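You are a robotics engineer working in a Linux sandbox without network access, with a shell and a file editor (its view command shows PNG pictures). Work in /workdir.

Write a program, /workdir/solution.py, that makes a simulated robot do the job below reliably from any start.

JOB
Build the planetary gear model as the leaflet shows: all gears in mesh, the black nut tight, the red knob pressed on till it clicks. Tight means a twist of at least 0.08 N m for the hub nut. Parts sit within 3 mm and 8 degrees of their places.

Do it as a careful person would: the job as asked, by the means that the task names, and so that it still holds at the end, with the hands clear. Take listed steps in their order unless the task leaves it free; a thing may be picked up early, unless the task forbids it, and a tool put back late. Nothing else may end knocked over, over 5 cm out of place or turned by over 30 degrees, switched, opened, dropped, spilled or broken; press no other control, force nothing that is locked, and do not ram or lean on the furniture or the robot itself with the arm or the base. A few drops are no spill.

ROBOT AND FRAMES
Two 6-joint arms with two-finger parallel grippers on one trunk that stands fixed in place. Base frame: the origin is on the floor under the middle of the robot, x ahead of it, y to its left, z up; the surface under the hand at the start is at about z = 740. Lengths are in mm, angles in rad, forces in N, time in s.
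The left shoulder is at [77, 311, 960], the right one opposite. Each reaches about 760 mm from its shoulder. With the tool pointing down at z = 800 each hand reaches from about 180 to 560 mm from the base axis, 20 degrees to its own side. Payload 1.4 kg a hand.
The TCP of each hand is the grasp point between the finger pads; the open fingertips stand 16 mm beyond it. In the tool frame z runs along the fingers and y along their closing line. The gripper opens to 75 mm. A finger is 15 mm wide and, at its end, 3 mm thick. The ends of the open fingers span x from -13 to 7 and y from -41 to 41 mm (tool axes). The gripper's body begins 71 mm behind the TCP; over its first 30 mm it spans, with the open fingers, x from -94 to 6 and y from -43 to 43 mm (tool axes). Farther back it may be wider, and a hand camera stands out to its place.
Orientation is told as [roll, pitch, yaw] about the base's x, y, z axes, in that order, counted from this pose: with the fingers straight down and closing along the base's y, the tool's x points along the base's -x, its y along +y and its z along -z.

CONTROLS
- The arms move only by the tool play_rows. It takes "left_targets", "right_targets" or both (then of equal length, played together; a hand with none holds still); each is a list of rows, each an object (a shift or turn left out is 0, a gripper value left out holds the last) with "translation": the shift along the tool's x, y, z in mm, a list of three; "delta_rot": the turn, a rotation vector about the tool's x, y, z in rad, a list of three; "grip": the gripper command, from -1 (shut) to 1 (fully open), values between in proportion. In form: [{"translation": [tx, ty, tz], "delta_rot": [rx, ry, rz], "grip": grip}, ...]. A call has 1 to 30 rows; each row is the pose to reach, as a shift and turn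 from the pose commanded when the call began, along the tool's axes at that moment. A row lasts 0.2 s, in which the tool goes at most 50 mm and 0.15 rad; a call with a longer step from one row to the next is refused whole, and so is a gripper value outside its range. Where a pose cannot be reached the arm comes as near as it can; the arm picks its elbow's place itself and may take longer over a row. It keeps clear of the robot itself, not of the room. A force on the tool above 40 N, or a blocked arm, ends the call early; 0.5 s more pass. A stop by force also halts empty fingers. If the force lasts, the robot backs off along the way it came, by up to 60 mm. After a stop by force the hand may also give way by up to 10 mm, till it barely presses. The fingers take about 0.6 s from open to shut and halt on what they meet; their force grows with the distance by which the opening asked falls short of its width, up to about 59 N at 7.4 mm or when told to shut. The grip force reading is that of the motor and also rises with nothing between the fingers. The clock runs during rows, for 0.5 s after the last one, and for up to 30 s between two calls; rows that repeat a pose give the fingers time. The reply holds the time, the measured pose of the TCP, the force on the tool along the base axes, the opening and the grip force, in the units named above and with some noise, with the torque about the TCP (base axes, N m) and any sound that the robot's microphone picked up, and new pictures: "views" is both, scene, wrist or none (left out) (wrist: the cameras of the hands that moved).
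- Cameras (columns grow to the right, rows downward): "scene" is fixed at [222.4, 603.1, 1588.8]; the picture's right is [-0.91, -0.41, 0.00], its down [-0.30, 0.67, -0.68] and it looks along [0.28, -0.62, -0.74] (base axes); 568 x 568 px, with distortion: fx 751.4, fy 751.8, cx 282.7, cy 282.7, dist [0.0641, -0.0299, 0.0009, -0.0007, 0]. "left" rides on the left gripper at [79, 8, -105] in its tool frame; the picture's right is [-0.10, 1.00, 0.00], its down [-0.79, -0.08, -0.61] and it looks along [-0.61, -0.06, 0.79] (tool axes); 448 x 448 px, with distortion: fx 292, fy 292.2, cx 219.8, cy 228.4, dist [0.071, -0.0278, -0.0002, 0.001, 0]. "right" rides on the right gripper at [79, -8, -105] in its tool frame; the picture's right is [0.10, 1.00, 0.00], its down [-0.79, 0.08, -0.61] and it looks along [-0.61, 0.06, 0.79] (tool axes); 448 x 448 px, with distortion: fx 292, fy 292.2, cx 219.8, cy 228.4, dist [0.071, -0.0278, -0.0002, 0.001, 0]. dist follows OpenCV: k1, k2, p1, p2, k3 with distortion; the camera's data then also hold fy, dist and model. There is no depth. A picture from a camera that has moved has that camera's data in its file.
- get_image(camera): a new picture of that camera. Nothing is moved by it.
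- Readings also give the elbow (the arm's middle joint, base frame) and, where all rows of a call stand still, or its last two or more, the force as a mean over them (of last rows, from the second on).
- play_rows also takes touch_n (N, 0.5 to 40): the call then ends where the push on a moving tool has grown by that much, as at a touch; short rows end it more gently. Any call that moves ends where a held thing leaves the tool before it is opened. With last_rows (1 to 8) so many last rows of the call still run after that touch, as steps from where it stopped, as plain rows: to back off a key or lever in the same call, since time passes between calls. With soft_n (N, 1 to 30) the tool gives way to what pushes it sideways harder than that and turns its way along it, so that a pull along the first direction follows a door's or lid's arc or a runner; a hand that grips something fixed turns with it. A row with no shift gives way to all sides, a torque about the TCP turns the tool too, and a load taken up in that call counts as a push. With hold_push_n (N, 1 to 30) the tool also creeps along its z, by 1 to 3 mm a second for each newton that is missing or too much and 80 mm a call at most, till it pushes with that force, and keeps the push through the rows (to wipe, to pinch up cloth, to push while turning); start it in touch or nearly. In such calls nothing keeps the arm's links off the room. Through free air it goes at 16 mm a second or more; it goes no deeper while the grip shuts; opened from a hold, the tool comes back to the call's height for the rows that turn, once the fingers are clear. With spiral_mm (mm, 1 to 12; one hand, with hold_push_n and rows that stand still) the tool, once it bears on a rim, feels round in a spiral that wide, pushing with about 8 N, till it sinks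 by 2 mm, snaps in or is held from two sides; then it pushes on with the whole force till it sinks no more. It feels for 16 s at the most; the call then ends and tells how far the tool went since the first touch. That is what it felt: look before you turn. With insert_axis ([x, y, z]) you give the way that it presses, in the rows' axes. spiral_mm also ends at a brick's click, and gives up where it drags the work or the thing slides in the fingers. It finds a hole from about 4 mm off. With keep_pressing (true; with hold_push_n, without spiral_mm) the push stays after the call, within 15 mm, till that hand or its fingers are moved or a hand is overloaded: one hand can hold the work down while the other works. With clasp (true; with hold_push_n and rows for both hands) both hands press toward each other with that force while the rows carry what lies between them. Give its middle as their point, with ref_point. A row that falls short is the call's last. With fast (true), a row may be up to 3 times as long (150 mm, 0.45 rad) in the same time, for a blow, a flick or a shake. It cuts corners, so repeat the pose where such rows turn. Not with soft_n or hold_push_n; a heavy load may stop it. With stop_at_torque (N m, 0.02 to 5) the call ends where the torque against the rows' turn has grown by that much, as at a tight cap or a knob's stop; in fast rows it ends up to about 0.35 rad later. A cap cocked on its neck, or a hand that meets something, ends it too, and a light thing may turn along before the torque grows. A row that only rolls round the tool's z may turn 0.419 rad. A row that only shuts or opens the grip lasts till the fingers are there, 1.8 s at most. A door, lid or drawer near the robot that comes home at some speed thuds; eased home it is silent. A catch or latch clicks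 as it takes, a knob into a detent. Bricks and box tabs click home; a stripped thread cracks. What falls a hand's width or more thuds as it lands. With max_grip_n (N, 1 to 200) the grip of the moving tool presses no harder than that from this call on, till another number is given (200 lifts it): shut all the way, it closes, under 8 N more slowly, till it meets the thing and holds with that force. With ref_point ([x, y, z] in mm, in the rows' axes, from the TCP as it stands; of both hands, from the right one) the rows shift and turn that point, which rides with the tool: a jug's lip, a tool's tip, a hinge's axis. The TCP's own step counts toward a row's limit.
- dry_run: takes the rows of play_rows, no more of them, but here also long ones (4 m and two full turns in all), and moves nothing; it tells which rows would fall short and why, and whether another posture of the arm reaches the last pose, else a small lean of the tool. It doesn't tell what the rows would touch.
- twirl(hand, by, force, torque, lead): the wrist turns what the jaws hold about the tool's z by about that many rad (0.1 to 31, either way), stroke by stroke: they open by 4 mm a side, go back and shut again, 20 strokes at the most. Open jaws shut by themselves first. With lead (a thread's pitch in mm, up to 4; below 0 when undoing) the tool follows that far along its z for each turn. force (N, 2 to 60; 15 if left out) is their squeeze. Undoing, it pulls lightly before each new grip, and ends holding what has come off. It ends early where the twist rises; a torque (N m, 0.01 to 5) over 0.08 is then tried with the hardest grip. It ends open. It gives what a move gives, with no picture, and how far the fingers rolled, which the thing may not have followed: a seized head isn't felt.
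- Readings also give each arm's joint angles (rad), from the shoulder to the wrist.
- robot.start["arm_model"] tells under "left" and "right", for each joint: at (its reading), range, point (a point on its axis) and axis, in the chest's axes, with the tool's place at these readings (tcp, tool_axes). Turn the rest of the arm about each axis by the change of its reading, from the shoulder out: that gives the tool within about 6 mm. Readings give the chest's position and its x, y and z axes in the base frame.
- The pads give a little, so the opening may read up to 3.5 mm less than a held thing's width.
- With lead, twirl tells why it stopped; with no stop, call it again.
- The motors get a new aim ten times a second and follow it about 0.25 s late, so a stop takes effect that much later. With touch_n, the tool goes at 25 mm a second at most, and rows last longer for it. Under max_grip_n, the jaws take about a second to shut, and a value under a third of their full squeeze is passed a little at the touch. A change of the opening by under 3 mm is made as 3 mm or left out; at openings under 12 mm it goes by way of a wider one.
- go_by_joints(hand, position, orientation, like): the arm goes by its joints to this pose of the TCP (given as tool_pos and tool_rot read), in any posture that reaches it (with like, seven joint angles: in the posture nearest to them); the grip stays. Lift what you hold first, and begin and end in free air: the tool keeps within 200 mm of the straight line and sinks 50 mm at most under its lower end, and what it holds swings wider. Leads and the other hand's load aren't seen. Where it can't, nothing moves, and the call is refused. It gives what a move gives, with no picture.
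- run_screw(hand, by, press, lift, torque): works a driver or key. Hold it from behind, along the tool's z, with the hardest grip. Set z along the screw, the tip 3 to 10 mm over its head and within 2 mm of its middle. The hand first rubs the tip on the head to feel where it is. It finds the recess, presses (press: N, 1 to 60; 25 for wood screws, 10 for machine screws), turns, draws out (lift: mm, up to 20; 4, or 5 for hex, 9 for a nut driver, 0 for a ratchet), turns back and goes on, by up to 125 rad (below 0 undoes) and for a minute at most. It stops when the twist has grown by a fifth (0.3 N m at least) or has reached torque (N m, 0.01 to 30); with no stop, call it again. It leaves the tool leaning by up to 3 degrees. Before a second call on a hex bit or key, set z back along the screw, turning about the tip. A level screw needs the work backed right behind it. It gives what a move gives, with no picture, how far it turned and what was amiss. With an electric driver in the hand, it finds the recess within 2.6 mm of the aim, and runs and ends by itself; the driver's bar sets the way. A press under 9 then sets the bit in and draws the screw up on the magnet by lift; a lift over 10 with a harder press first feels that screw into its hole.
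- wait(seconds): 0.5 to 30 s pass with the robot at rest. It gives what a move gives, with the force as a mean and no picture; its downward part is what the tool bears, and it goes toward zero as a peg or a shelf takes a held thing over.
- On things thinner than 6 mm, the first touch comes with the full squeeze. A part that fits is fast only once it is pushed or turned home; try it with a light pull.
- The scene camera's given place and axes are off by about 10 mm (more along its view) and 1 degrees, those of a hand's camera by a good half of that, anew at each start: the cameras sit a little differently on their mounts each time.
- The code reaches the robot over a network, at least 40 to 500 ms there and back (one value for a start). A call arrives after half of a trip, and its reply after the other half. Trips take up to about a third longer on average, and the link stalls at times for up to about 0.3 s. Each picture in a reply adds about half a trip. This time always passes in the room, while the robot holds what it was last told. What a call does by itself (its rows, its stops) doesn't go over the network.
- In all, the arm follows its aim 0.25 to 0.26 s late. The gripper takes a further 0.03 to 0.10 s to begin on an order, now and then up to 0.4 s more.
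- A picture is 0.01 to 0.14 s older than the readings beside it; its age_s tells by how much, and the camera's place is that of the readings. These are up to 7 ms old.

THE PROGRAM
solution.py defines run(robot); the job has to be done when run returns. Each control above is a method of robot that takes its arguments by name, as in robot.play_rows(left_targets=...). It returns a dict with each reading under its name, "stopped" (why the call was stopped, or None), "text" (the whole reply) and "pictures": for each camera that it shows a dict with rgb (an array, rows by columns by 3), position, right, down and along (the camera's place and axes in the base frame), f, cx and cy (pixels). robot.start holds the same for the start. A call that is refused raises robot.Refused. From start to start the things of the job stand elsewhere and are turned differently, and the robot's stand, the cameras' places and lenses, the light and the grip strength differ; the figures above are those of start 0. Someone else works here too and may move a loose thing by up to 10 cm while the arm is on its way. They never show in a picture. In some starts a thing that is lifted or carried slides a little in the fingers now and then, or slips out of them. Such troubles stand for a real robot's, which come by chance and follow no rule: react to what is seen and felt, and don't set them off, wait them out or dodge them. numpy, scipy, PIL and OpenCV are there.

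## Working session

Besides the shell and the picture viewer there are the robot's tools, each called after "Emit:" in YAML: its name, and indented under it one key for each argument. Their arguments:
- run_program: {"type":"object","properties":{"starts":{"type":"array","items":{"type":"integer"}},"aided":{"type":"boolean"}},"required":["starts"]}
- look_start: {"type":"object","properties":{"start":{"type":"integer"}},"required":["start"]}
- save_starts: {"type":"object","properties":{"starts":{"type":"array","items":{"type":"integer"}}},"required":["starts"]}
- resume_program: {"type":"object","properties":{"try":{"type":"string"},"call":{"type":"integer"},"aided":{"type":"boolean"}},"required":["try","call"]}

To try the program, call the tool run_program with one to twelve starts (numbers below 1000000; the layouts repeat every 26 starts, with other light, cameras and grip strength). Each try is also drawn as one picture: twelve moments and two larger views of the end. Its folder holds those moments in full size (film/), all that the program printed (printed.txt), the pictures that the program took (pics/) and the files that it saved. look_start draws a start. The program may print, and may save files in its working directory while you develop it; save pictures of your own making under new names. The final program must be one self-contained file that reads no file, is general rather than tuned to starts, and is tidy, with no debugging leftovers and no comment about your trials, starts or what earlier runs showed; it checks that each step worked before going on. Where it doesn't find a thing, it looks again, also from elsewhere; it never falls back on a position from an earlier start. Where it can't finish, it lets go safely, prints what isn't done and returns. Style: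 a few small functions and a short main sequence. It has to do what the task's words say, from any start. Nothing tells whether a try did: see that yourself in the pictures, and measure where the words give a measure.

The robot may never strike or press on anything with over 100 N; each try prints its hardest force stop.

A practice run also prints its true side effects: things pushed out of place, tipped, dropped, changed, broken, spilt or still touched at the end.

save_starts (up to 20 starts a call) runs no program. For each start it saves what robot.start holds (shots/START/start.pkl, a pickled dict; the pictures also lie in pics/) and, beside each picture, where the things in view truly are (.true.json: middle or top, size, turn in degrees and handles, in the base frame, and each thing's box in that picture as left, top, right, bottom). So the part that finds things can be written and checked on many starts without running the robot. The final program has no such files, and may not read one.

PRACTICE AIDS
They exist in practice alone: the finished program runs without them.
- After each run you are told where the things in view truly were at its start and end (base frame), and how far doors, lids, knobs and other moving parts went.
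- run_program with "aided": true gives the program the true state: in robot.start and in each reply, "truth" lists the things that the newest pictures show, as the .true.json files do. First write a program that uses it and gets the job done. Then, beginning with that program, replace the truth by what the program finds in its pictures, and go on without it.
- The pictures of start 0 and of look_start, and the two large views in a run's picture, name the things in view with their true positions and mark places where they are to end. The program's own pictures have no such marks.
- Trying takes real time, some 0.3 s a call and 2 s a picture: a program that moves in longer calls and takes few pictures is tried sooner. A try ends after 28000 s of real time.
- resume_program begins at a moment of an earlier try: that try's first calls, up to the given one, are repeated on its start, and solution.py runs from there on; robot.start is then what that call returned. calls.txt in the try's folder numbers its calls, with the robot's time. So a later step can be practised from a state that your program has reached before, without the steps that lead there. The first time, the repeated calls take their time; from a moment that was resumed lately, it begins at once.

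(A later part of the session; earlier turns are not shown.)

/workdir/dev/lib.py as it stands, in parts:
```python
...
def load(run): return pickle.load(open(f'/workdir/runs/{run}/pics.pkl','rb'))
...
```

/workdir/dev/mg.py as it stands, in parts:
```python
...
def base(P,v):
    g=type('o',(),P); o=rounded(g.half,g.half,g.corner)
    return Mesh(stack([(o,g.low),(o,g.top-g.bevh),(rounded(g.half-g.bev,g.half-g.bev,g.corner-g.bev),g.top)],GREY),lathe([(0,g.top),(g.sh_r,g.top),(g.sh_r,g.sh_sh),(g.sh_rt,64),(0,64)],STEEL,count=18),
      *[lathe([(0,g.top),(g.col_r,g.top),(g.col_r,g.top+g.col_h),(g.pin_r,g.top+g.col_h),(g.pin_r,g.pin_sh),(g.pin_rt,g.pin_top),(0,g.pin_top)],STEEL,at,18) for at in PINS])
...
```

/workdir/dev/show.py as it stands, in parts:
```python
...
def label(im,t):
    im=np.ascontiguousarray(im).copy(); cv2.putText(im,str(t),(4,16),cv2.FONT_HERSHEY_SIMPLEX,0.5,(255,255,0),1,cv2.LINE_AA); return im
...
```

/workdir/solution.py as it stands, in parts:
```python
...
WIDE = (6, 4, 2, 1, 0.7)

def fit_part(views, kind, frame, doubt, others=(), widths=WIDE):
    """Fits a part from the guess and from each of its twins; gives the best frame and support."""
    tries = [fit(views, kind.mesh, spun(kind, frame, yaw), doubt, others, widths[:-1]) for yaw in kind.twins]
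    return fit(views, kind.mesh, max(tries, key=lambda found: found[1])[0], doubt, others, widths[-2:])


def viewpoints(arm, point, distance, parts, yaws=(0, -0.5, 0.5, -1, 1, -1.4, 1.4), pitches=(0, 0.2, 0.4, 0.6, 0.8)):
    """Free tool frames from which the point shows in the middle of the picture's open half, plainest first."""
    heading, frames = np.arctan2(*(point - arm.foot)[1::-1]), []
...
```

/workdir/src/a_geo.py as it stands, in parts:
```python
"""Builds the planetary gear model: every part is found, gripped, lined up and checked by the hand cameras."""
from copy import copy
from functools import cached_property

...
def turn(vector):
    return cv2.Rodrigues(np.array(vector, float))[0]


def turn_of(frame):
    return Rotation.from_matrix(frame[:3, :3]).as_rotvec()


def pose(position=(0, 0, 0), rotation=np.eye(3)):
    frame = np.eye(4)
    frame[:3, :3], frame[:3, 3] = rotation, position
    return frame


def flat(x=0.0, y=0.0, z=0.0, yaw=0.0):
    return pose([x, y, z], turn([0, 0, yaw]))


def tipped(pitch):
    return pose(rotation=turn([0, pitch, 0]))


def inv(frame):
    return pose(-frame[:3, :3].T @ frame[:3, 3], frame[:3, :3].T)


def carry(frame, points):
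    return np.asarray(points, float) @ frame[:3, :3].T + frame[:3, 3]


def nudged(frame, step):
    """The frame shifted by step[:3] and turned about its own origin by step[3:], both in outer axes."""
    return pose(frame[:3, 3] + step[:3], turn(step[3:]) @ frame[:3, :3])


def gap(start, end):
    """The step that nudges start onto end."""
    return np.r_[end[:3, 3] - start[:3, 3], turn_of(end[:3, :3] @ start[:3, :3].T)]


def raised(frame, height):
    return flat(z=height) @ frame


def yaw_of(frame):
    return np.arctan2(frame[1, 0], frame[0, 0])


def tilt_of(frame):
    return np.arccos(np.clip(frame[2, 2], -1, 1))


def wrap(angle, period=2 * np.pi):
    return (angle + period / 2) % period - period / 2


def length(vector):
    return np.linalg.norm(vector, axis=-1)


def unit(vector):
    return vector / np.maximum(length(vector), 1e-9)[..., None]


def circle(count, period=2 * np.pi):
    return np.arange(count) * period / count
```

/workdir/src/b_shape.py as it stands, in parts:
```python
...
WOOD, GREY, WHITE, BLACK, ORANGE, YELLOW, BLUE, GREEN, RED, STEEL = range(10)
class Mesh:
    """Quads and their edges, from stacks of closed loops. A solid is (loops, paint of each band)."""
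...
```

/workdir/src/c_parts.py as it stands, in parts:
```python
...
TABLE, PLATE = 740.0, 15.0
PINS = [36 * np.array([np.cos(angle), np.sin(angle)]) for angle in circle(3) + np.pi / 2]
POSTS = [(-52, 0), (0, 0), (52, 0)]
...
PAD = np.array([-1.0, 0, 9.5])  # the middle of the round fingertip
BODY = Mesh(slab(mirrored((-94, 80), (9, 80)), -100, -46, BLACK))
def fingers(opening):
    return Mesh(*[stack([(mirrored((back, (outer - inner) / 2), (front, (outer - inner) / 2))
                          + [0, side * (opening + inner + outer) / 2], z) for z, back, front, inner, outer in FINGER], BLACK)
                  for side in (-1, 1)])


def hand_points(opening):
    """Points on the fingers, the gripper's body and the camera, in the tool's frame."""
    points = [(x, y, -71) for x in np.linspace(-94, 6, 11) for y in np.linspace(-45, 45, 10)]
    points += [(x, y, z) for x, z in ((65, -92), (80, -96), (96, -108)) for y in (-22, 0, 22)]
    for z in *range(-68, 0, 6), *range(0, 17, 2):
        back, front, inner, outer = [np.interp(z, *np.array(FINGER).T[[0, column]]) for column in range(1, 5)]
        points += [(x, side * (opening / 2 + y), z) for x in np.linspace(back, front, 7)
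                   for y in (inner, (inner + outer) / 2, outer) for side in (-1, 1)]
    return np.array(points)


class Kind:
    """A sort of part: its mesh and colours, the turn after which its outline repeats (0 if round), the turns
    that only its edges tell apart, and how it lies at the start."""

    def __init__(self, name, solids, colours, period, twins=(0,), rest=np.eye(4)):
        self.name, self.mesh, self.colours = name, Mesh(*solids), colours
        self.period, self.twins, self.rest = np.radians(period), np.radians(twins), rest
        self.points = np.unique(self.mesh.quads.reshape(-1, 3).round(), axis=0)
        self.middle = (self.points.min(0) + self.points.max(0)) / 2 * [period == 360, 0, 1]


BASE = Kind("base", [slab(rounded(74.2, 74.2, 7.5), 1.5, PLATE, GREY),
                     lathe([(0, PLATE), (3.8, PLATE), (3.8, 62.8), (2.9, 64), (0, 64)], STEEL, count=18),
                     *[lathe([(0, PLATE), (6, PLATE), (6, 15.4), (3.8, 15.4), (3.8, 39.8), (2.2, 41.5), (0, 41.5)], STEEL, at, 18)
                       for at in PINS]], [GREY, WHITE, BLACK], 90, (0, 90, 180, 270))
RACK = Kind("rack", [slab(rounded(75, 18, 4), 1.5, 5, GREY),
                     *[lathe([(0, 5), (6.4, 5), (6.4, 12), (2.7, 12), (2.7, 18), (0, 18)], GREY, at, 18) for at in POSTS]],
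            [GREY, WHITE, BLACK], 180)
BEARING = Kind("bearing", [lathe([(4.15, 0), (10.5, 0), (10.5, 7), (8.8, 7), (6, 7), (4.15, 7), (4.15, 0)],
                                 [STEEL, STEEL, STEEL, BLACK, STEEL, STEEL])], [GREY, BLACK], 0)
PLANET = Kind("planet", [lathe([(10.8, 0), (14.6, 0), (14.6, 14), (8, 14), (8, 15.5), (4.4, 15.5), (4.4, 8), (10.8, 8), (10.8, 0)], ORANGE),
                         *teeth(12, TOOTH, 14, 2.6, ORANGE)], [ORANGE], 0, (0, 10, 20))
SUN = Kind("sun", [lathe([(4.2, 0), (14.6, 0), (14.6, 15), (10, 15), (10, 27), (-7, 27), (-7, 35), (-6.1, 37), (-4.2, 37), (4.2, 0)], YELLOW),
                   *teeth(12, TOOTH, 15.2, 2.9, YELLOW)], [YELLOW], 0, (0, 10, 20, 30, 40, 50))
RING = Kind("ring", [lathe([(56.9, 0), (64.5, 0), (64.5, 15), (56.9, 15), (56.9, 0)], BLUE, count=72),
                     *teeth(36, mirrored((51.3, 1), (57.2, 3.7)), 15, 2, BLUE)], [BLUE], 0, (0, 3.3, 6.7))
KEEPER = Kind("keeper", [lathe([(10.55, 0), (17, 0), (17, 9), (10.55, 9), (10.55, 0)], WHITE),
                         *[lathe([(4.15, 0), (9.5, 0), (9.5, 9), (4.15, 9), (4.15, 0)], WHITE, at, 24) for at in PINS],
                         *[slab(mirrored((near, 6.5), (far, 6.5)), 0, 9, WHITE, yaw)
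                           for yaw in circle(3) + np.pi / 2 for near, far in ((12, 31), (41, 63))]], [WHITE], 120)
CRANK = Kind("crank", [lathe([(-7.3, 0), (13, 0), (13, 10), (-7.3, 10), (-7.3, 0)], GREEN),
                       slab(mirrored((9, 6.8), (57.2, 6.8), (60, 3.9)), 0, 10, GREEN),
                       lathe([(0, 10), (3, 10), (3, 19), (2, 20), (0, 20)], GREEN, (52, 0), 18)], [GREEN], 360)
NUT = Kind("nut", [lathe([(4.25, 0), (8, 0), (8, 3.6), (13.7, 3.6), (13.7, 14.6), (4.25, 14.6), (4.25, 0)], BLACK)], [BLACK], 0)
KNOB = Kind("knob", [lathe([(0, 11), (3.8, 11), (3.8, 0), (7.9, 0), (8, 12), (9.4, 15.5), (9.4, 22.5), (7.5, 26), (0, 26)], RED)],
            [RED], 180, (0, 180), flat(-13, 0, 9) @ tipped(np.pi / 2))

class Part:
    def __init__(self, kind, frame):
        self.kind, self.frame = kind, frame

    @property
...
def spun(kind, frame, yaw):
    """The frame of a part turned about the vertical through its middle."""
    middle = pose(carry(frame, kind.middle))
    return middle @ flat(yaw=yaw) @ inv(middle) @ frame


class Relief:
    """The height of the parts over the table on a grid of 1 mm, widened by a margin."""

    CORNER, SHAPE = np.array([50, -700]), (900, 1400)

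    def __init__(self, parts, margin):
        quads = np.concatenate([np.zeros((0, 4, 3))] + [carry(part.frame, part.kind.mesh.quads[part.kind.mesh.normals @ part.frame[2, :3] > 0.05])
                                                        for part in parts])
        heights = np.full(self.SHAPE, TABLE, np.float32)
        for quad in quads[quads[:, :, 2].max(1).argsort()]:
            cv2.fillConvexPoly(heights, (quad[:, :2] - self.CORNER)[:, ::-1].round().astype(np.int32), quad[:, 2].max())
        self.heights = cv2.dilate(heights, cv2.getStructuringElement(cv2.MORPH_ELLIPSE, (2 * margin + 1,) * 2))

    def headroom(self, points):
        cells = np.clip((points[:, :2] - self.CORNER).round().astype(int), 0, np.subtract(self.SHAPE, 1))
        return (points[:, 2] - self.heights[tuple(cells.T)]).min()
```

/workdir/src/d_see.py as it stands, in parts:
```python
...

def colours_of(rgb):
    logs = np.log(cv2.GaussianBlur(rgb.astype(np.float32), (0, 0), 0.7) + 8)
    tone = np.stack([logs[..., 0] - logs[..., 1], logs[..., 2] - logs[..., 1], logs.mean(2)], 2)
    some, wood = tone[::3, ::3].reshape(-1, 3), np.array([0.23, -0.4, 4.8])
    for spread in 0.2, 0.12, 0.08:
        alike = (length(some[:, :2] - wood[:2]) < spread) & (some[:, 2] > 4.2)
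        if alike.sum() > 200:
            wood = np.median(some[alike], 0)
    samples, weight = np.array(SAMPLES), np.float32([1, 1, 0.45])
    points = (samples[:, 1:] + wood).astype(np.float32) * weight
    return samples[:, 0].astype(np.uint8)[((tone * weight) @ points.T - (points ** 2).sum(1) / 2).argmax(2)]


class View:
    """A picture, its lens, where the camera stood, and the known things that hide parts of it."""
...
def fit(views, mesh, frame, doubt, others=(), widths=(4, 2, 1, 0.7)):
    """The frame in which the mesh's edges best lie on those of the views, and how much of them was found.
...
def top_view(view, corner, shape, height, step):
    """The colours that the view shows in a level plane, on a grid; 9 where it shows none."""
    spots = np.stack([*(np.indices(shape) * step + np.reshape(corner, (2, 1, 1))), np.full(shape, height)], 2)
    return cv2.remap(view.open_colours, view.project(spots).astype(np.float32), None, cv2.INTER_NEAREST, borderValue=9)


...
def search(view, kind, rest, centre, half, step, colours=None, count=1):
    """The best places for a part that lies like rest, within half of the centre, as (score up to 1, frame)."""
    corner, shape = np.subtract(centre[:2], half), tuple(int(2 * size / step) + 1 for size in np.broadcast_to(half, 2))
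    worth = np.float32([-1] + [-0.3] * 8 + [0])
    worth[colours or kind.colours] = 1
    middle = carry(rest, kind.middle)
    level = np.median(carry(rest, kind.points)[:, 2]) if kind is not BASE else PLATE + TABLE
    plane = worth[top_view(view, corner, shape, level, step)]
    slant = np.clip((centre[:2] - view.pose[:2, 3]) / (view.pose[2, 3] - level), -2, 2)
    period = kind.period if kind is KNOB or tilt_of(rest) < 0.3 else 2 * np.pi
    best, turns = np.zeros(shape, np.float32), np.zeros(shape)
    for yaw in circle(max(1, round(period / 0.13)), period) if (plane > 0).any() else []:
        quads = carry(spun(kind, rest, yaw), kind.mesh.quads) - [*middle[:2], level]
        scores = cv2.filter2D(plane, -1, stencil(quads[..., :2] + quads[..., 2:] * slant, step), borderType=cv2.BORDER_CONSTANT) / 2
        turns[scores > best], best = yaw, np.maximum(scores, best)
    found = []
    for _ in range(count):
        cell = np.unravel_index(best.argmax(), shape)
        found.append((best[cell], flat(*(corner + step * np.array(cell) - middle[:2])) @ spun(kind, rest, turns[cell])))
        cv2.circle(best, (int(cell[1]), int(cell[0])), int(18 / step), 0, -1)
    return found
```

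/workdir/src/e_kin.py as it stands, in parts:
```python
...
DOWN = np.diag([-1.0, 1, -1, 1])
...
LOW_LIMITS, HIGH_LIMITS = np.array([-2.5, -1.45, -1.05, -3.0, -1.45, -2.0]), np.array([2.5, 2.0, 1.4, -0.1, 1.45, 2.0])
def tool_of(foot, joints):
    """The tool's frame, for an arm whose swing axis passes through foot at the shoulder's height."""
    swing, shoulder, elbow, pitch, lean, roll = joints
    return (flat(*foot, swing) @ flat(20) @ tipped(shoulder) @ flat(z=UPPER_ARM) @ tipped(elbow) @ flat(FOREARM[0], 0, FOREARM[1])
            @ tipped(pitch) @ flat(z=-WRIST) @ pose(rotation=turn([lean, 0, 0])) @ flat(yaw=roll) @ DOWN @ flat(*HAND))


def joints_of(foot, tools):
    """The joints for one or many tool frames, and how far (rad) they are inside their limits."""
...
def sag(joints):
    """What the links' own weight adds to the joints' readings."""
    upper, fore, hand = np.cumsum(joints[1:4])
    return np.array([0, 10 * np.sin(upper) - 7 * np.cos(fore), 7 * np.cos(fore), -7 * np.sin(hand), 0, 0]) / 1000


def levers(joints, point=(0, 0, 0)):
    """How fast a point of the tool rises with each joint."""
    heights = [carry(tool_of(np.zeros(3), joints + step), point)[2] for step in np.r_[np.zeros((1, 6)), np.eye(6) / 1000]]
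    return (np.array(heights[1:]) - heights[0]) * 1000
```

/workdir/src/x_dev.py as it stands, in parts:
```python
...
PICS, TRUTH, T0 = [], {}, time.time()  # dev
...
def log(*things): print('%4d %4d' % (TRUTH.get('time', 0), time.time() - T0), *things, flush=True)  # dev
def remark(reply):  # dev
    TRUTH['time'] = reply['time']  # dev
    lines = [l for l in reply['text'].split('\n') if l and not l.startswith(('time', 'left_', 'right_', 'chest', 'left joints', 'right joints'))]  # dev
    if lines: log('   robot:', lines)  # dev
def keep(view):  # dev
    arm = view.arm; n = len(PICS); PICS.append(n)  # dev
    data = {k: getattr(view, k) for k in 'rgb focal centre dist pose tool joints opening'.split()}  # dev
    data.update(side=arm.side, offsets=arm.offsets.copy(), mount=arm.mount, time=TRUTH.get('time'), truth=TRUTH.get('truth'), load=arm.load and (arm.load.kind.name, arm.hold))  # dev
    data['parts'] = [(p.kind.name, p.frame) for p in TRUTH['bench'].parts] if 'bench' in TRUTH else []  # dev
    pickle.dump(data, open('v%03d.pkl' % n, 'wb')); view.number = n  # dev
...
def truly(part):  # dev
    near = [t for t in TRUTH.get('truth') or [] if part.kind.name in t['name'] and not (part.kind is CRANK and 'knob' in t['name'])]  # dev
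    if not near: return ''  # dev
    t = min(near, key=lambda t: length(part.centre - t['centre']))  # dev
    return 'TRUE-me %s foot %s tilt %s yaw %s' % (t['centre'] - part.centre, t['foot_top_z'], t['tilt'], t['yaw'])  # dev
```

View /workdir/view/a.png

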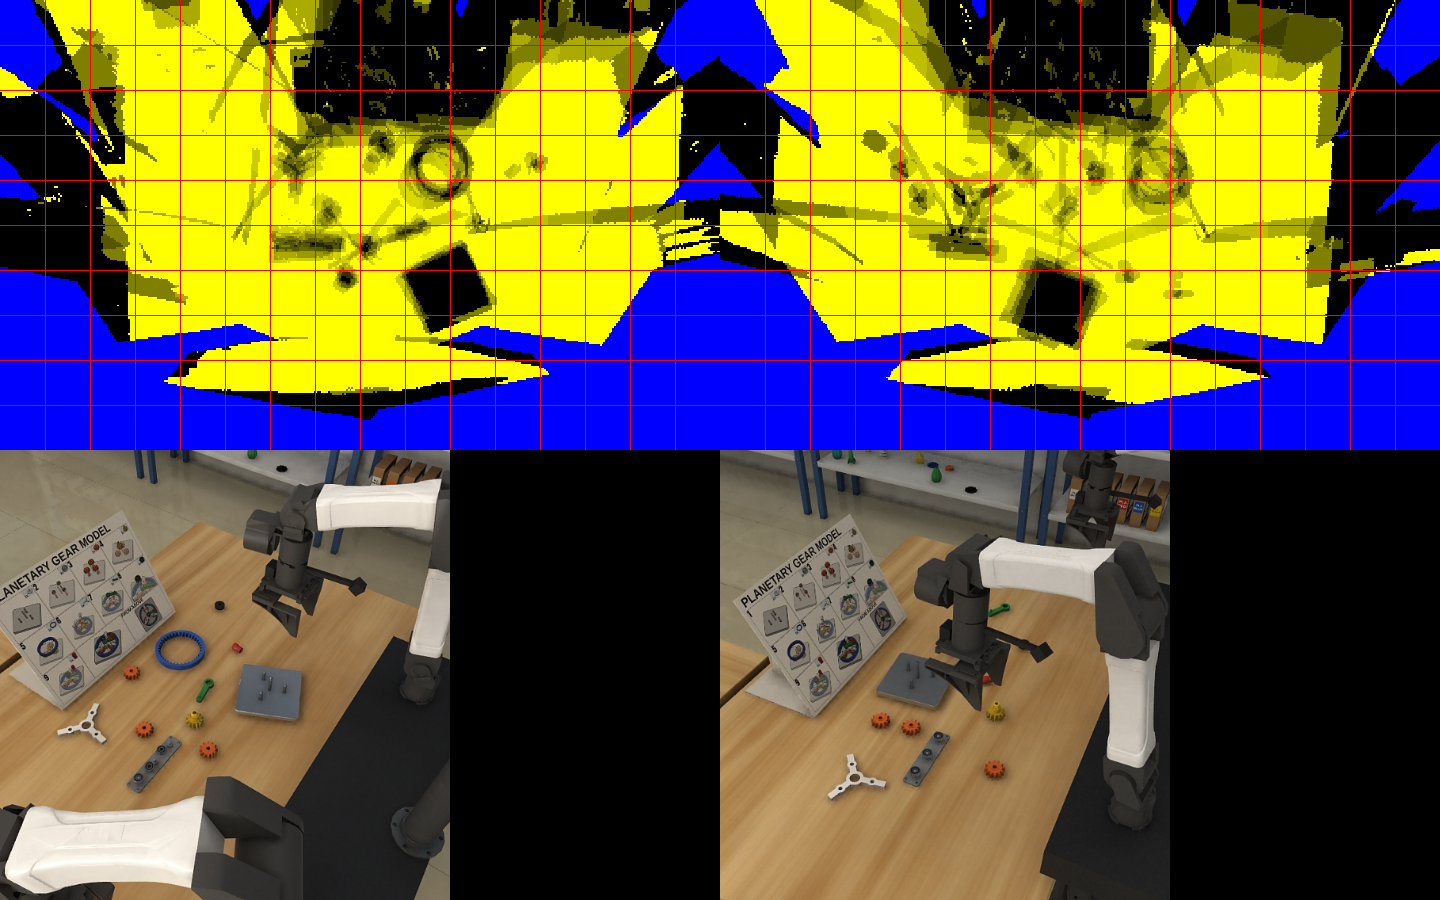

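```bash
cd /workdir; python - <<'E'
s=open('src/c_parts.py').read()
a=s.index('class Kind:'); b=s.index('BASE = Kind(')
s=s[:a]+'''class Kind:
    """A sort of part: its mesh and colours; the turns (degrees) after which its outline repeats (0 if round) and
    after which it is the same; how many turns between those only its edges tell apart; and how it may lie."""

    def __init__(self, name, solids, colours, period, same, twins=1, rests=(np.eye(4),)):
        self.name, self.mesh, self.colours, self.rests = name, Mesh(*solids), colours, rests
        self.period, self.same, self.twins = np.radians(period), np.radians(same), twins
        self.points = np.unique(self.mesh.quads.reshape(-1, 3).round(), axis=0)
        self.middle = (self.points.min(0) + self.points.max(0)) / 2 * [period == 360, 0, 1]
        self.radius = length((self.points - self.middle)[:, :2]).max()


'''+s[b:]
s=s.replace('[GREY, WHITE, BLACK], 90, (0, 90, 180, 270))','[GREY, WHITE, BLACK], 90, 360, 4)')
s=s.replace('[GREY, WHITE, BLACK], 180)','[GREY, WHITE, BLACK], 180, 180)')
s=s.replace('[GREY, BLACK], 0)','[GREY, BLACK], 0, 1)')
s=s.replace('[ORANGE], 0, (0, 10, 20))','[ORANGE], 0, 30, 3)')
s=s.replace('[YELLOW], 0, (0, 10, 20, 30, 40, 50))','[YELLOW], 0, 60, 6)')
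s=s.replace('[BLUE], 0, (0, 3.3, 6.7))','[BLUE], 0, 10, 3)')
s=s.replace('[WHITE], 120)','[WHITE], 120, 120)')
s=s.replace('[GREEN], 360)','[GREEN], 360, 360)')
s=s.replace('[BLACK], 0)','[BLACK], 0, 1)')
s=s.replace('[RED], 180, (0, 180), flat(-13, 0, 9) @ tipped(np.pi / 2))','[RED], 0, 1, rests=(flat(-13, 0, 8) @ tipped(1.5), np.eye(4)))')
s=s.replace('''    def __init__(self, kind, frame):
        self.kind, self.frame = kind, frame
''','''    """A thing on the table. Once it is built in, its seat is its frame in the base's."""

    def __init__(self, kind, frame):
        self.kind, self.frame, self.seat, self.lost = kind, frame, None, False
''')
s=s.replace('''class Relief:''','''def turned_like(kind, frame, old):
    """Of the frames in which the part is just the same, the one that is turned most like the old one."""
    if tilt_of(frame) > 1:
        return frame
    yaw = yaw_of(inv(frame) @ old)
    return frame @ flat(yaw=yaw - wrap(yaw, kind.same))


class Relief:''')
s=s.replace('''cv2.getStructuringElement(cv2.MORPH_ELLIPSE, (2 * margin + 1,) * 2))''','''cv2.getStructuringElement(cv2.MORPH_ELLIPSE if margin < 9 else cv2.MORPH_RECT, (2 * margin + 1,) * 2))''')
open('src/c_parts.py','w').write(s)

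s=open('src/d_see.py').read()
s=s.replace("period = kind.period if kind is KNOB or tilt_of(rest) < 0.3 else 2 * np.pi","period = kind.period if tilt_of(rest) < 1 else np.pi")
s+='''def fit_part(views, kind, frame, doubt, others=(), widths=WIDE):
    """Fits a part from the guess and from each of its twins; gives the best frame and support."""
    yaws = circle(kind.twins, kind.same) if tilt_of(frame) < 1 else (0, np.pi)
    tries = [fit(views, kind.mesh, spun(kind, frame, yaw), doubt, others, widths[:-1]) for yaw in yaws]
    return fit(views, kind.mesh, max(tries, key=lambda found: found[1])[0], doubt, others, widths[-2:])


'''
s=s.replace('''def colours_of(rgb):''','''WIDE = (6, 4, 2, 1, 0.7)  # pixels within which an edge is looked for, round by round
FOUND = 0.36  # the share of its edges that a part has to show


def colours_of(rgb):''').replace('''= 0.4


WIDE''','''= 0.4
WIDE''')
open('src/d_see.py','w').write(s)
E
cat > src/f_arm.py <<'E'
# ---------------------------------------------------------------- one arm

FRICTION = np.array([8.5, 26, 18, 15, 15, 14]) / 1000  # rad by which a joint trails its command
BACKLASH = np.array([3.1, 1.7, 0.5, 0.4, 1.7, 1.9]) / 1000  # rad by which it trails its own reading
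RUN_UP = np.array([8, 20, 15, 20, 14, 14]) / 1000  # rad that it needs to settle into sliding one way
STIFFNESS = np.array([80, 80, 80, 10, 10, 10]) * 1000.0  # N mm per rad


class Mishap(Exception):
    """A step went wrong in a way that calls for a fresh look."""


class Arm:
    """Moves one hand by its joints, and knows where it truly is from the readings and what its camera taught it."""

    def __init__(self, robot, side):
        self.robot, self.side, self.sign = robot, side, 1 if side == "left" else -1
        self.foot = np.array(robot.start["chest position"]) + [60, 300 * self.sign, 0]
        self.offsets, self.trim = np.zeros(6), np.zeros((2, 6))
        self.grip, self.weight, self.load, self.hold, self.parked = 1.0, 0.0, None, None, False
        self.note(robot.start)
        self.aim, self.unsure = self.read, True
        self.told_mount = self.mount = inv(self.read) @ View(robot.start["pictures"][side]).pose

    def note(self, reply):
        self.reply, self.opening = reply, reply[self.side + "_opening"]
        rotation = Rotation.from_euler("xyz", reply[self.side + "_tool_rot"]).as_matrix()
        self.read = pose(reply[self.side + "_tool_pos"], rotation) @ DOWN

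    @property
    def joints(self):
        read, aim = joints_of(self.foot, np.array([self.read, self.aim]))[0]
        return read + self.offsets + sag(read) + BACKLASH * np.tanh(4 * (read - aim) / FRICTION)

    @property
    def tool(self):
        return tool_of(self.foot, self.joints)

    def solve(self, frame):
        """The joints for a tool frame; beyond the arm's reach, the tool leans outward till it gets there."""
        x, y = unit(frame[:2, 3] - self.foot[:2])
        joints, room = joints_of(self.foot, np.array([nudged(frame, [0, 0, 0, y * lean, -x * lean, 0]) for lean in np.arange(0, 0.8, 0.02)]))
        return np.clip(joints[(room > 0).argmax()], LOW_LIMITS, HIGH_LIMITS)

    def look(self):
        view = View(self.robot.get_image(camera=self.side)["pictures"][self.side])
        self.read = view.pose @ inv(self.told_mount)
        view.arm, view.joints, view.opening = self, self.joints - self.offsets, self.opening
        self.place(view)
        keep(view)  # dev
        return view

    def place(self, view):
        view.tool = tool_of(self.foot, view.joints + self.offsets)
        view.pose, view.blockers = view.tool @ self.mount, [(fingers(view.opening), view.tool), (BODY, view.tool)]

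    def own(self, view):
        """The view in the tool's frame."""
        view = copy(view)
        view.pose, view.blockers = self.mount, [(mesh, np.eye(4)) for mesh, _ in view.blockers]
        return view

    def steps(self, start, end):
        """Tool frames from start to end, both joints, each within a row's limits of the one before."""
        step = gap(tool_of(self.foot, start), tool_of(self.foot, end))
        if length(step[:3]) < 48 and length(step[3:]) < 0.145:
            return [tool_of(self.foot, end)]
        return self.steps(start, (start + end) / 2) + self.steps((start + end) / 2, end)

    def play(self, rows, push=0.0):
        """Commands these joints, a row each, pushing down with so many newtons; raises Mishap at an early end."""
        if self.unsure:
            angles = Rotation.from_matrix((self.read @ DOWN)[:3, :3]).as_euler("xyz")
            self.aim, self.unsure = pose(self.read[:3, 3], turn(turn_of(self.read))), False
            self.note(self.robot.go_by_joints(hand=self.side, position=list(self.aim[:3, 3]), orientation=list(angles)))
        loads = self.weight - np.broadcast_to(push, len(rows))
        rows = [row - self.offsets - sag(row) + (load and load * levers(row, PAD) / STIFFNESS) for row, load in zip(rows, loads)]
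        rows = [joints_of(self.foot, self.aim)[0], *np.clip(rows, LOW_LIMITS - 0.05, HIGH_LIMITS + 0.06)]
        frames, self.parked = [frame for pair in zip(rows, rows[1:]) for frame in self.steps(*pair)], False
        for first in range(0, len(frames), 30):
            chunk = frames[first:first + 30]
            targets = [{"translation": list(step[:3, 3]), "delta_rot": list(turn_of(step)), "grip": self.grip} for step in inv(self.aim) @ chunk]
            self.note(self.robot.play_rows(**{self.side + "_targets": targets}))
            self.aim = chunk[-1]
            remark(self.reply)  # dev
            if self.reply["stopped"] or "out of reach" in self.reply["text"]:
                self.aim, self.unsure = self.read, True
                raise Mishap(self.reply["stopped"] or "out of reach")

    def open(self, opening):
        self.grip = float(np.clip(opening / 37.5 - 1, -1, 1))
        self.note(self.robot.play_rows(**{self.side + "_targets": [{"grip": self.grip}]}))
        remark(self.reply)  # dev

    def follow(self, frames, push=0.0):
        """Moves through the frames, a row each, with each joint's command ahead by its friction."""
        last, lead, rows = self.joints, np.zeros(6), []
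        for joints in map(self.solve, frames):
            lead, last = np.clip(lead + 4 * (joints - last), -FRICTION, FRICTION), joints
            rows.append(joints + lead)
        self.play(rows + rows[-1:], push)

    def glide(self, goal, pace=12.0):
        start = self.tool
        step = gap(start, goal)
        count = int(max(length(step[:3]) / pace, length(step[3:]) / 0.08)) + 2
        self.follow([nudged(start, step * share) for share in np.arange(1, count + 1) / count])

    def rise(self, height, pace=12.0):
        self.glide(raised(self.tool, height), pace)

    def sink(self, goal, rise=12, depth=0):
        """Backs up, then comes down through the goal and on by depth, with every joint sliding its own fixed way
        so that friction repeats itself. Gives the joints wanted at the end, and the trim for that way."""
        heights = np.r_[np.linspace(rise, 0, 9), -np.linspace(0, depth, int(depth / 4 + 1.9))[1:], -depth]
        path = np.array([self.solve(raised(goal, height)) for height in heights])
        way = np.array([1, 1, 1 if path[8, 2] > path[0, 2] else -1, -1, -1, 1])
        trim = self.trim[int(way[2] > 0)]
        fade = np.maximum(1 - (1 - heights[:, None] / rise) * [1.6, 1, 1, 1, 1.6, 1.6], 0)
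        path -= way * np.maximum(RUN_UP - way * (path[8] - path[0]), 0) * fade
        self.play([path[0] - way * FRICTION] * 2 + list(path + way * FRICTION + trim))
        return path[-1], trim

    def land(self, goal, within=2.0, rise=12):
        """Comes to rest on a goal in free air, and learns from the miss."""
        for _ in range(3):
            wanted, trim = self.sink(goal, rise)
            trim[:] = np.clip(trim + 0.4 * (wanted - self.joints), -0.02, 0.02)
            miss = gap(self.tool, goal)
            log("   land", miss[:3], np.degrees(miss[3:]), (self.joints - wanted) * 1000, trim * 1000)  # dev
            if length(miss[:3] * [1, 1, 0.5]) < within:
                break

    def points(self):
        """Points of the hand and its load, in the tool's frame."""
        return np.r_[hand_points(self.opening), carry(self.hold, self.load.kind.points)] if self.load else hand_points(self.opening)

    def travel(self, goal, parts, floor=70):
        """Goes to the goal by the joints, as high as the parts on the way require; on long ways, floor mm up at least."""
        relief, points = Relief([part for part in parts if part is not self.load], 15), self.points()
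        start, end = self.joints, self.solve(goal)
        ends = gap(self.tool, goal)
        relief.heights = np.maximum(relief.heights + 15, TABLE + floor * (length(ends[:2]) > 60))
        count = int(max(length(ends[:3]) / 36, np.abs(end - start).max() / 0.1, length(ends[3:]) / 0.11)) + 3
        frames = [tool_of(self.foot, joints) for joints in np.linspace(start, end, count)]
        needs = ndimage.maximum_filter1d(np.maximum([-relief.headroom(carry(frame, points)) for frame in frames], 0), 3)
        lifts = np.minimum(np.maximum.accumulate(needs), np.maximum.accumulate(needs[::-1])[::-1])
        rows = [self.solve(raised(frame, lift)) for frame, lift in zip(frames, lifts)]
        if lifts[0] > 3:
            self.rise(lifts[0])
        leads = FRICTION * np.clip((end - start) * 20, -1, 1)
        self.play([row + leads for row in rows[1:] + rows[-1:]])
        if lifts[-1] > 3:
            self.glide(goal)


E
cat > src/g_bench.py <<'E'
# ---------------------------------------------------------------- finding things

LYING = [4, 4, 3, 0.012, 0.012, 0.15]  # the doubt about a part that lies on the table
COUNTS = {RACK: 1, PLANET: 3, SUN: 1, RING: 1, KEEPER: 1, CRANK: 1, NUT: 1, KNOB: 1}


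def viewpoints(arm, point, distance, parts, yaws=(0, -0.5, 0.5, -1, 1, -1.4, 1.4), pitches=(0, 0.2, 0.4, 0.6, 0.8)):
    """Free tool frames from which the point shows in the middle of the picture's open half, plainest first."""
    heading, frames = np.arctan2(*(point - arm.foot)[1::-1]), []
    relief, points = Relief([part for part in parts if part is not arm.load], 15), arm.points()
    for yaw, pitch in sorted(((yaw, pitch) for yaw in yaws for pitch in pitches), key=lambda pair: abs(pair[0]) + 1.5 * abs(pair[1])):
        frame = pose(point) @ flat(yaw=heading + yaw) @ tipped(-pitch) @ DOWN @ pose(np.array([0.33, 0, -0.94]) * distance - arm.mount[:3, 3])
        if joints_of(arm.foot, frame)[1] > 0.05 and frame[0, 3] > 180 and relief.headroom(carry(frame, points)) > 20:
            frames.append(frame)
    return frames


def calibrate(arms, groups, mount_doubt):
    """Finds the joints' offsets, the cameras' mounts and the base's places under which all sightings agree.
    A group holds the sightings of one place, each as (view, the base's frame in the camera's).
    Gives the last place and its misfit in mm."""
    guesses = [group[0][0].pose @ group[0][1] for group in groups]

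    def unpack(values):
        own = dict(zip(arms, values[:24].reshape(2, 12)))
        return ({arm: part[:6] * [0.015, 0.01, 0.01, 0.03, 0.03, 0.04] for arm, part in own.items()},
                {arm: nudged(arm.mount, part[6:] * mount_doubt) for arm, part in own.items()},
                [flat(*guess[:2, 3] + 30 * part[:2], TABLE, yaw_of(guess) + 0.2 * part[2]) for guess, part in zip(guesses, values[24:].reshape(-1, 3))])

    def misfit(values):
        offsets, mounts, places = unpack(values)
        gaps = [gap(place, tool_of(view.arm.foot, view.joints + offsets[view.arm]) @ mounts[view.arm] @ seen)
                for place, group in zip(places, groups) for view, seen in group]
        return np.r_[values, np.ravel(gaps * np.array([1.5, 1.5, 1.5, 300, 300, 300]))]

    result = least_squares(misfit, np.zeros(24 + 3 * len(groups)), loss="soft_l1")
    offsets, mounts, places = unpack(result.x)
    for arm in arms:
        arm.offsets, arm.mount = offsets[arm], mounts[arm]
    return places[-1], np.sqrt(np.mean(result.fun[-6 * len(groups[-1]):] ** 2)) / 1.5


def find_fingers(arm, views):
    """Corrects the camera's mount by where the open fingers show in its pictures."""
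    views = [arm.own(view) for view in views]
    for view in views:
        view.blockers = [(BODY, flat(z=21))]
    frame, support = fit(views, fingers(views[0].opening), np.eye(4), [3, 3, 3, 0.002, 0.002, 0.002], widths=WIDE)
    log("fingers", frame[:3, 3], support)  # dev
    if support > FOUND:
        arm.mount = inv(frame) @ arm.mount


def table_in(views):
    """Which cells of a relief are table: the outline round the largest patch of wood."""
    colours = np.array([top_view(view, Relief.CORNER, np.array(Relief.SHAPE) // 4, TABLE, 4) for view in views])
    patches = ndimage.label(ndimage.binary_opening(2 * (colours == WOOD).sum(0) > (colours < 9).sum(0), iterations=3))[0]
    cells = np.argwhere(patches == np.bincount(patches.ravel())[1:].argmax() + 1)
    return cv2.fillConvexPoly(np.zeros(Relief.SHAPE, np.uint8), cv2.convexHull(4 * cells[:, ::-1].astype(np.int32)), 1)


def bearing_rests(rack, point):
    """How a bearing seen near this point may lie at the rack: on a peg, leaning on a post, on the strip or beside it."""
    x, y = carry(inv(rack), point)[:2]
    post = min(POSTS, key=lambda post: abs(post[0] - x))
    distance, rests = np.hypot(x - post[0], y), []
    if distance < 13:
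        rests.append(flat(*post, 12))
    if 6 < distance < 24:
        rests.append(flat(*post, 0, np.arctan2(y, x - post[0])) @ flat(14, 0, 8.8) @ tipped(0.37))
    if distance > 12:
        rests.append(flat(x, y, 5 if abs(x) < 75 and abs(y) < 18 else 0))
    return [rack @ rest for rest in rests]


class Bench:
    """The two arms and what is known of the things on the table."""

    def __init__(self, robot):
        self.robot, self.arms = robot, [Arm(robot, "right"), Arm(robot, "left")]
        self.parts, self.sightings, self.base, self.table = [], [], None, None
        TRUTH["bench"] = self  # dev

    def all(self, kind):
        return [part for part in self.parts if part.kind is kind]

    def around(self, part, reach=110):
        """The meshes that may hide a part."""
        return [other.placed for other in self.parts if other is not part and not other.lost
                and length(other.centre - part.centre) < reach + other.kind.radius]

    def go(self, arm, goal):
        for other in self.arms:
            if other is not arm:
                self.park(other)
        arm.travel(goal, self.parts)

    def park(self, arm):
        if not arm.parked:
            arm.travel(flat(*arm.foot[:2], 0, arm.sign * 0.6) @ flat(270, 0, 940) @ DOWN, self.parts)
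            arm.parked = True

    def overview(self):
        views = []
        for arm in self.arms:
            arm.open(75)
            for swing, reach, pitch in [(-0.25, 290, 0), (-0.25, 430, 0.4), (0.25, 430, 0.4), (0.7, 430, 0.4), (0.85, 300, 0), (0.3, 290, 0)]:
                self.go(arm, flat(*arm.foot[:2], 0, -arm.sign * swing) @ flat(reach, 0, 950) @ tipped(-pitch) @ DOWN)
                views.append(arm.look())
        return views

    def views_of(self, point, distance, count):
        """Pictures of a point from a few sides, by the nearer arm."""
        arm, views = min(self.arms, key=lambda arm: length(arm.foot - point)), []
        arm.open(75)
        frames = next((frames for extra in (0, 50, 120) if (frames := viewpoints(arm, point, distance + extra, self.parts))), [])
        for frame in frames[:3 * count:3]:
            self.go(arm, frame)
            views.append(arm.look())
        return views

    def spot(self, views, kind, known=()):
        """The likeliest places of a kind in the views, apart from each other and from the known parts, best first."""
        found, taken = [], [part.centre for part in known]
        for view in views:
            axis = view.pose[:3, :3] @ [0, -0.35, 1]
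            centre = view.pose[:3, 3] + axis * (TABLE - view.pose[2, 3]) / axis[2]
            for rest in raised(np.array(kind.rests), TABLE):
                for score, frame in search(view, kind, rest, centre, 340, 2.5, count=COUNTS.get(kind, 1) + 2):
                    middle = carry(frame, kind.middle)
                    if score > 0.35 and 150 < middle[0] < 860:
                        found.append(search(view, kind, rest, middle, 30 + kind.radius, 1.5)[0])
        found.sort(key=lambda item: -item[0])
        log("spot", kind.name, [("%.2f" % s, carry(f, kind.middle)[:2].round()) for s, f in found[:6]])  # dev
        frames = []
        for score, frame in found:
            middle = carry(frame, kind.middle)
            if score > 0.45 and all(length((middle - other)[:2]) > 35 for other in taken):
                frames.append(frame)
                taken.append(middle)
        return frames

    def learn_arms(self):
        """Looks at the base from many postures and calibrates both arms on it; tells whether the sightings agree."""
        group = []
        for arm in self.arms:
            arm.open(75)
            for distance in 240, 300, 370:
                frames = viewpoints(arm, self.base.centre - [0, 0, 12], distance, self.parts, pitches=(-0.3, 0, 0.25, 0.5, 0.7))
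                if len(frames) > 5:
                    break
            joints, chosen = joints_of(arm.foot, np.reshape(frames, (-1, 4, 4)))[0], [0][:len(frames)]
            while len(chosen) < min(7, len(frames)):
                chosen.append(length((joints[:, None] - joints[chosen]) * [1, 1, 1, 1, 1, 0.5]).min(1).argmax())
            for index in sorted(chosen, key=lambda index: joints[index, 5] + joints[index, 4]):
                self.go(arm, frames[index])
                view = arm.look()
                frame = search(view, BASE, flat(z=TABLE), self.base.centre, 190, 2)[0][1]
                frame, support = fit_part([view], BASE, frame, [15, 15, 15, 0.08, 0.08, 0.1], widths=(12, 8, 8) + WIDE)
                log("sight", view.number, frame[:3, 3], np.degrees(turn_of(frame)), "%.2f" % support)  # dev
                if support > 0.44:
                    group.append((view, inv(view.pose) @ frame))
                    self.base.frame = flat(*frame[:2, 3], TABLE, yaw_of(frame))
        if len(group) < 6:
            return False
        calibrate(self.arms, self.sightings + [group], [4, 4, 5, 0.01, 0.01, 0.01])
        for arm in {view.arm for view, _ in group}:
            find_fingers(arm, [view for view, _ in group if view.arm is arm])
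        self.base.frame, misfit = calibrate(self.arms, self.sightings + [group], [0.5, 0.5, 0.5, 0.003, 0.003, 0.003])
        log("calibrated %.2f" % misfit, [(a.offsets * 1000, gap(a.told_mount, a.mount) * [1, 1, 1, 1e3, 1e3, 1e3]) for a in self.arms], truly(self.base))  # dev
        if misfit < 1.5:
            self.sightings.append(group)
        return misfit < 1.5

    def find_bearings(self, views):
        """The frames of the bearings at the rack, clearest first."""
        rack, found = self.all(RACK)[0], []
        frame, support = fit_part(views, RACK, rack.frame, [6, 6, 4, 0.012, 0.012, 0.05], widths=(8,) + WIDE)
        log("rack", frame[:3, 3], np.degrees(turn_of(frame)), "%.2f" % support)  # dev
        if support > FOUND:
            rack.frame = frame
        for _, dark in search(views[-1], BEARING, raised(rack.frame, 9), rack.centre, 105, 1.0, [BLACK], 6):
            for rest in bearing_rests(rack.frame, dark[:3, 3]):
                tilt = 0.1 if tilt_of(inv(rack.frame) @ rest) > 0.1 else 0.02
                found.append(fit(views, BEARING.mesh, rest, [3, 3, 0.7, tilt, tilt, 0.01], [rack.placed], WIDE))
        frames = []
        for frame, support in sorted(found, key=lambda item: -item[1]):
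            if support > FOUND and all(length((frame - other)[:2, 3]) > 17 for other in frames):
                frames.append(frame)
                log("  bearing", frame[:3, 3], np.degrees(tilt_of(frame)).round(), "%.2f" % support, truly(Part(BEARING, frame)))  # dev
        return frames

    def at_rack(self, part):
        return part.kind is BEARING and any((np.abs(carry(inv(rack.frame), part.centre)[:2]) < [88, 31]).all() for rack in self.all(RACK))

    def notice(self, view, part):
        """Finds a loose part in the view, up to a hand's width from where it was; tells how far it has gone."""
        kind, old = part.kind, part.centre
        if self.at_rack(part):
            frames = [frame for frame in self.find_bearings([view]) if length(frame[:3, 3] - old) < 20]
        else:
            frames, others = [], [other.centre for other in self.all(kind) if other is not part and not other.lost]
            guesses = [(score - length(carry(frame, kind.middle) - old) / 500, frame) for rest in kind.rests
                       for score, frame in search(view, kind, raised(rest, TABLE), old, 125 + kind.radius, 1.5, count=len(others) + 1)
                       if score > 0.3 and all(length((carry(frame, kind.middle) - other)[:2]) > kind.radius + 5 for other in others)]
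            for _, frame in sorted(guesses, key=lambda item: -item[0])[:2]:
                frames.append(fit_part([view], kind, frame, self.doubt(part), self.around(Part(kind, frame), 60, part)))
            log("  notice", kind.name, ["%.2f" % s for s, _ in guesses], ["%.2f" % s for _, s in frames])  # dev
            frames = [frame for frame, support in sorted(frames, key=lambda item: -item[1]) if support > FOUND]
        if not frames:
            return np.inf
        part.frame, part.lost = turned_like(kind, frames[0], part.frame), False
        log("  noticed", view.number, kind.name, part.centre, part.centre - old, truly(part))  # dev
        return length((part.centre - old)[:2])

    def doubt(self, part):
        return np.add(LYING, [0, 0, 0, 0.05, 0.05, 0] if part.kind is KNOB or tilt_of(part.frame) > 0.1 else 0)

    def seek(self, part):
        """Looks for a lost part: near where it was, then all over the table."""
        known = [other for other in self.all(part.kind) if not other.lost]
        for looks in lambda: self.views_of(part.centre * [1, 1, 0] + [0, 0, TABLE], 270, 2), self.overview:
            for frame in self.spot(looks(), part.kind, known)[:2]:
                part.frame = frame
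                if any(self.notice(view, part) < np.inf for view in self.views_of(part.centre, 190, 1)):
                    return
        raise Mishap(f"the {part.kind.name} is nowhere to be seen")

    def set_base(self, frame):
        self.base.frame = frame
        for part in self.parts:
            if part.seat is not None:
                part.frame = frame @ part.seat

    def sight_base(self, view):
        """Places the base, and all that is built on it, by this view; tells how far it has gone."""
        old = self.base.frame
        held = [(view.arm.load.kind.mesh, view.tool @ view.arm.hold)] if view.arm.load else []
        for moved in False, True:
            if moved:
                self.set_base(search(view, BASE, flat(z=TABLE), old[:3, 3], 220, 2, list(range(1, 9)))[0][1])
                self.set_base(self.base.frame @ flat(yaw=np.pi / 2 * np.round(yaw_of(inv(self.base.frame) @ old) / (np.pi / 2))))
            others = held + [part.placed for part in self.parts if part.seat is not None]
            frame, support = fit([view], BASE.mesh, self.base.frame, [6, 6, 4, 0.012, 0.012, 0.03], others, (8,) + WIDE)
            log("  base", view.number, gap(old, frame) * [1, 1, 1, 57, 57, 57], "%.2f" % support)  # dev
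            if support > FOUND:
                self.set_base(frame)
                return length((frame - old)[:2, 3])
        self.set_base(old)
        return np.inf

    def survey(self):
        views = self.overview()
        self.table = table_in(views)
        for frame in self.spot(views, BASE)[:2]:
            self.base = Part(BASE, frame)
            self.parts = [self.base]
            if self.learn_arms() or self.learn_arms():
                break
        else:
            raise Mishap("the base wasn't found")
        for view in views:
            view.arm.place(view)
            del view.open_colours
        for kind, count in COUNTS.items():
            self.parts += [Part(kind, frame) for frame in self.spot(views, kind)[:count]]
        for rack in self.all(RACK):
            self.parts += [Part(BEARING, frame) for frame in self.find_bearings(self.views_of(rack.centre, 200, 2))[:3]]


E
python - <<'E'
s=open('/workdir/src/g_bench.py').read()
s=s.replace('''    def around(self, part, reach=110):
        """The meshes that may hide a part."""
        return [other.placed for other in self.parts if other is not part and not other.lost
                and length(other.centre - part.centre) < reach + other.kind.radius]
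''','''    def around(self, part):
        """The meshes that may hide a part."""
        return [other.placed for other in self.parts if other is not part and not other.lost
                and length(other.centre - part.centre) < 30 + other.kind.radius + part.kind.radius]
''').replace("self.around(Part(kind, frame), 60, part)","self.around(part)")
open('/workdir/src/g_bench.py','w').write(s)
E
cat > src/h_plan.py <<'E'
# ---------------------------------------------------------------- choosing the hand, the grip and the place

Grip = namedtuple("Grip", "frame width fits")  # the tool's frame in the part's; whether it will do for building in
Move = namedtuple("Move", "arm grip goal final")
PITCHES = np.array([0, 0.25, 0.45, 0.6, 0.72, 0.82])
PLAY = 16  # mm by which the fingers open wider than the part


def grips(width, spots, fits=True, pitches=PITCHES, frame=np.eye(4)):
    """Grips with the pads' middle at each (x, y, z, yaw), the tool pitched about the line on which they close."""
    return [Grip(frame @ flat(*spot) @ tipped(-pitch) @ DOWN @ pose(-PAD), width, fits and abs(pitch) < 0.3)
            for spot in spots for pitch in pitches]


def all_round(x, y, z, count=24, start=0.0):
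    return [(x, y, z, start + yaw) for yaw in circle(count)]


LAID = inv(KNOB.rests[0])
GRIPS = {
    BASE: grips(7.6, all_round(0, 0, 54)),
    BEARING: grips(21, all_round(0, 0, 4.5)),
    PLANET: grips(39.7, all_round(0, 0, 8, 12, np.pi / 12)),
    SUN: grips(20, all_round(0, 0, 23)),
    RING: grips(13.4, [spot for angle in circle(18) + np.pi / 36 for spot in all_round(57.9 * np.cos(angle), 57.9 * np.sin(angle), 8, 2, angle + np.pi / 2)]),
    KEEPER: [grip for skew in (0, -0.35, 0.35) for x, y in PINS for grip in grips(19, all_round(x, y, 5.5, 2, np.arctan2(y, x) + skew), not skew)],
    CRANK: grips(26, all_round(0, 0, 5.5, 2)) + grips(6, all_round(52, 0, 16), False),
    NUT: grips(27.4, all_round(0, 0, 10)),
    KNOB: (grips(18.8, all_round(0, 0, 19)) + grips(18.8, all_round(6, 0, 9.4, 2), False, np.r_[PITCHES, -PITCHES[1:4]], LAID)
           + grips(26, all_round(0, 0, 9, 2, np.pi / 2), False, frame=LAID)),
}


def strain(arm, tools):
    """How awkward each of these tool frames is for the arm; infinite if it can't come down on it."""
    (joints, room), high = joints_of(arm.foot, tools), joints_of(arm.foot, raised(tools, 25))[1]
    cost = 2 * np.arccos(np.clip(-tools[..., 2, 2], -1, 1)) + 0.15 * np.abs(joints[..., 5]) + 2 * np.maximum(0.35 - room, 0)
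    return np.where(np.minimum(room, high) > 0.04, cost, np.inf)


def crowding(reliefs, tool, openings):
    """How close the hand comes to other things there, by a narrow and a wide relief; infinite if it would touch."""
    points = carry(tool, np.concatenate([hand_points(opening) for opening in openings]))
    narrow, wide = (relief.headroom(points) for relief in reliefs)
    return np.inf if narrow < -3.5 else 0.6 * (wide < -3.5)


def best_move(bench, part, goals, costs, final):
    """The easiest way to take the part to one of the goals, or None."""
    others = [other for other in bench.parts if other is not part and (part is not bench.base or other.seat is None)]
    reliefs, options = [Relief(others, margin) for margin in (3, 8)], []
    for arm in bench.arms:
        for grip in GRIPS[part.kind]:
            tool = part.frame @ grip.frame
            cost = strain(arm, tool) + 0.1 * length(gap(arm.tool, tool)[3:]) + 0.2 * arm.parked if grip.fits or not final else np.inf
            if cost < np.inf and len(goals):
                totals = cost + crowding(reliefs, tool, (grip.width, grip.width + PLAY)) + costs + strain(arm, goals @ grip.frame) * (1 + final)
                options += [(totals[index], Move(arm, grip, goals[index], final)) for index in totals.argsort()[:24]]
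    best, found = np.inf, None
    for cost, move in sorted(options, key=lambda option: option[0]):
        if cost >= best:
            break
        cost += crowding(reliefs, move.goal @ move.grip.frame, (move.grip.width, move.grip.width + 10))
        if cost < best:
            best, found = cost, move
    if found: log("plan", part.kind.name, found.arm.side, "final" if final else found.goal[:3, 3], "cost %.2f" % best, "tilt %.2f" % tilt_of(part.frame @ found.grip.frame @ DOWN), "rolls", [joints_of(found.arm.foot, f @ found.grip.frame)[0][5].round(1) for f in (part.frame, found.goal)])  # dev
    return found


def builders(bench):
    """The arms that reach all over the base with the fingers pointing down."""
    return [arm for arm in bench.arms if 250 < length((bench.base.centre - arm.foot)[:2]) < 435]


def free_places(bench, part, rests, arms):
    """Frames in which the part would lie on bare table, handy for one of these arms; and what speaks against each."""
    bare = (Relief([other for other in bench.parts if other is not part and (part is not bench.base or other.seat is None)], 0).heights == TABLE) * bench.table
    cells = np.mgrid[0:480:20, 200:1200:20].reshape(2, -1).T
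    room = cv2.distanceTransform(bare, cv2.DIST_L2, 5)[tuple(cells.T)] - part.kind.radius
    spots = cells + Relief.CORNER
    strays = np.array([np.abs(length(spots - arm.foot[:2]) - 350) for arm in arms])
    costs = strays.min(0) / 100 + np.maximum(50 - room, 0) / 30 + length(spots - part.centre[:2]) / 1000
    if part is bench.base:
        costs += np.minimum(strays.max(0), 100) / 50
    good = np.flatnonzero((room > (8 if part is bench.base else 22)) & (strays.min(0) < 75) & (spots[:, 0] > 200))
    good = good[costs[good].argsort()[:150]]
    middle = pose(-part.kind.middle * [1, 1, 0])
    turns = [flat(yaw=yaw) @ middle @ rest for yaw in circle(12) for rest in rests]
    return (np.array([flat(*spot, TABLE) for spot in spots[good]]).reshape(-1, 1, 4, 4) @ turns).reshape(-1, 4, 4), np.repeat(costs[good], len(turns))


def next_move(bench, part, seats):
    """Straight to a seat if a grip allows it; else to a handy place on the table, upright if that can be done."""
    move = len(seats) and best_move(bench, part, bench.base.frame @ seats, 0, True)
    upright = [flat(z=1.5) @ tipped(lean) for lean in (-0.2, 0.2)] if tilt_of(part.frame) > 1 else [np.eye(4)]
    for rests in upright, part.kind.rests[:1]:
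        move = move or best_move(bench, part, *free_places(bench, part, rests, builders(bench) if len(seats) else bench.arms), False)
    if not move:
        raise Mishap(f"no grip reaches the {part.kind.name}")
    return move


E
sed -i 's/^from copy import copy/from collections import namedtuple\nfrom copy import copy/; s/^from functools import cached_property/from functools import cached_property, lru_cache/' src/a_geo.py
sed -i 's/^def hand_points(opening):/@lru_cache(64)\ndef hand_points(opening):/' src/c_parts.py
python - <<'E'
import json,glob
# truth coverage per layout
for n in range(26):
    T={}
    for f in glob.glob(f'/workdir/shots/{n}/pics/*.true.json'):
        d=json.load(open(f)); d=d if isinstance(d,list) else d.get('things',d)
        for t in d: T[(t['name'],tuple(t['centre']))]=t
    print(n,len(T),[k[1][:2] for k in T if k[0]=='gear base'])
E
```

```text
0 13 [(521.0, -78.0)]
1 13 [(354.0, -185.0)]
2 13 [(355.0, -198.0)]
3 13 [(327.0, 45.0)]
4 13 [(562.0, -8.0)]
5 13 [(388.0, -272.0)]
6 13 [(635.0, 28.0)]
7 13 [(629.0, 42.0)]
8 13 [(529.0, -158.0)]
9 13 [(607.0, -52.0)]
10 13 [(386.0, -43.0)]
11 13 [(591.0, -135.0)]
12 13 [(587.0, 63.0)]
13 13 [(527.0, -44.0)]
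14 13 [(602.0, -103.0)]
15 13 [(330.0, 13.0)]
16 13 [(551.0, -186.0)]
17 13 [(356.0, -206.0)]
18 13 [(455.0, -80.0)]
19 12 [(539.0, -188.0)]
20 13 [(428.0, -72.0)]
21 13 [(317.0, -180.0)]
22 13 [(401.0, 51.0)]
23 13 [(525.0, -2.0)]
24 13 [(569.0, -79.0)]
25 13 [(581.0, -114.0)]
```

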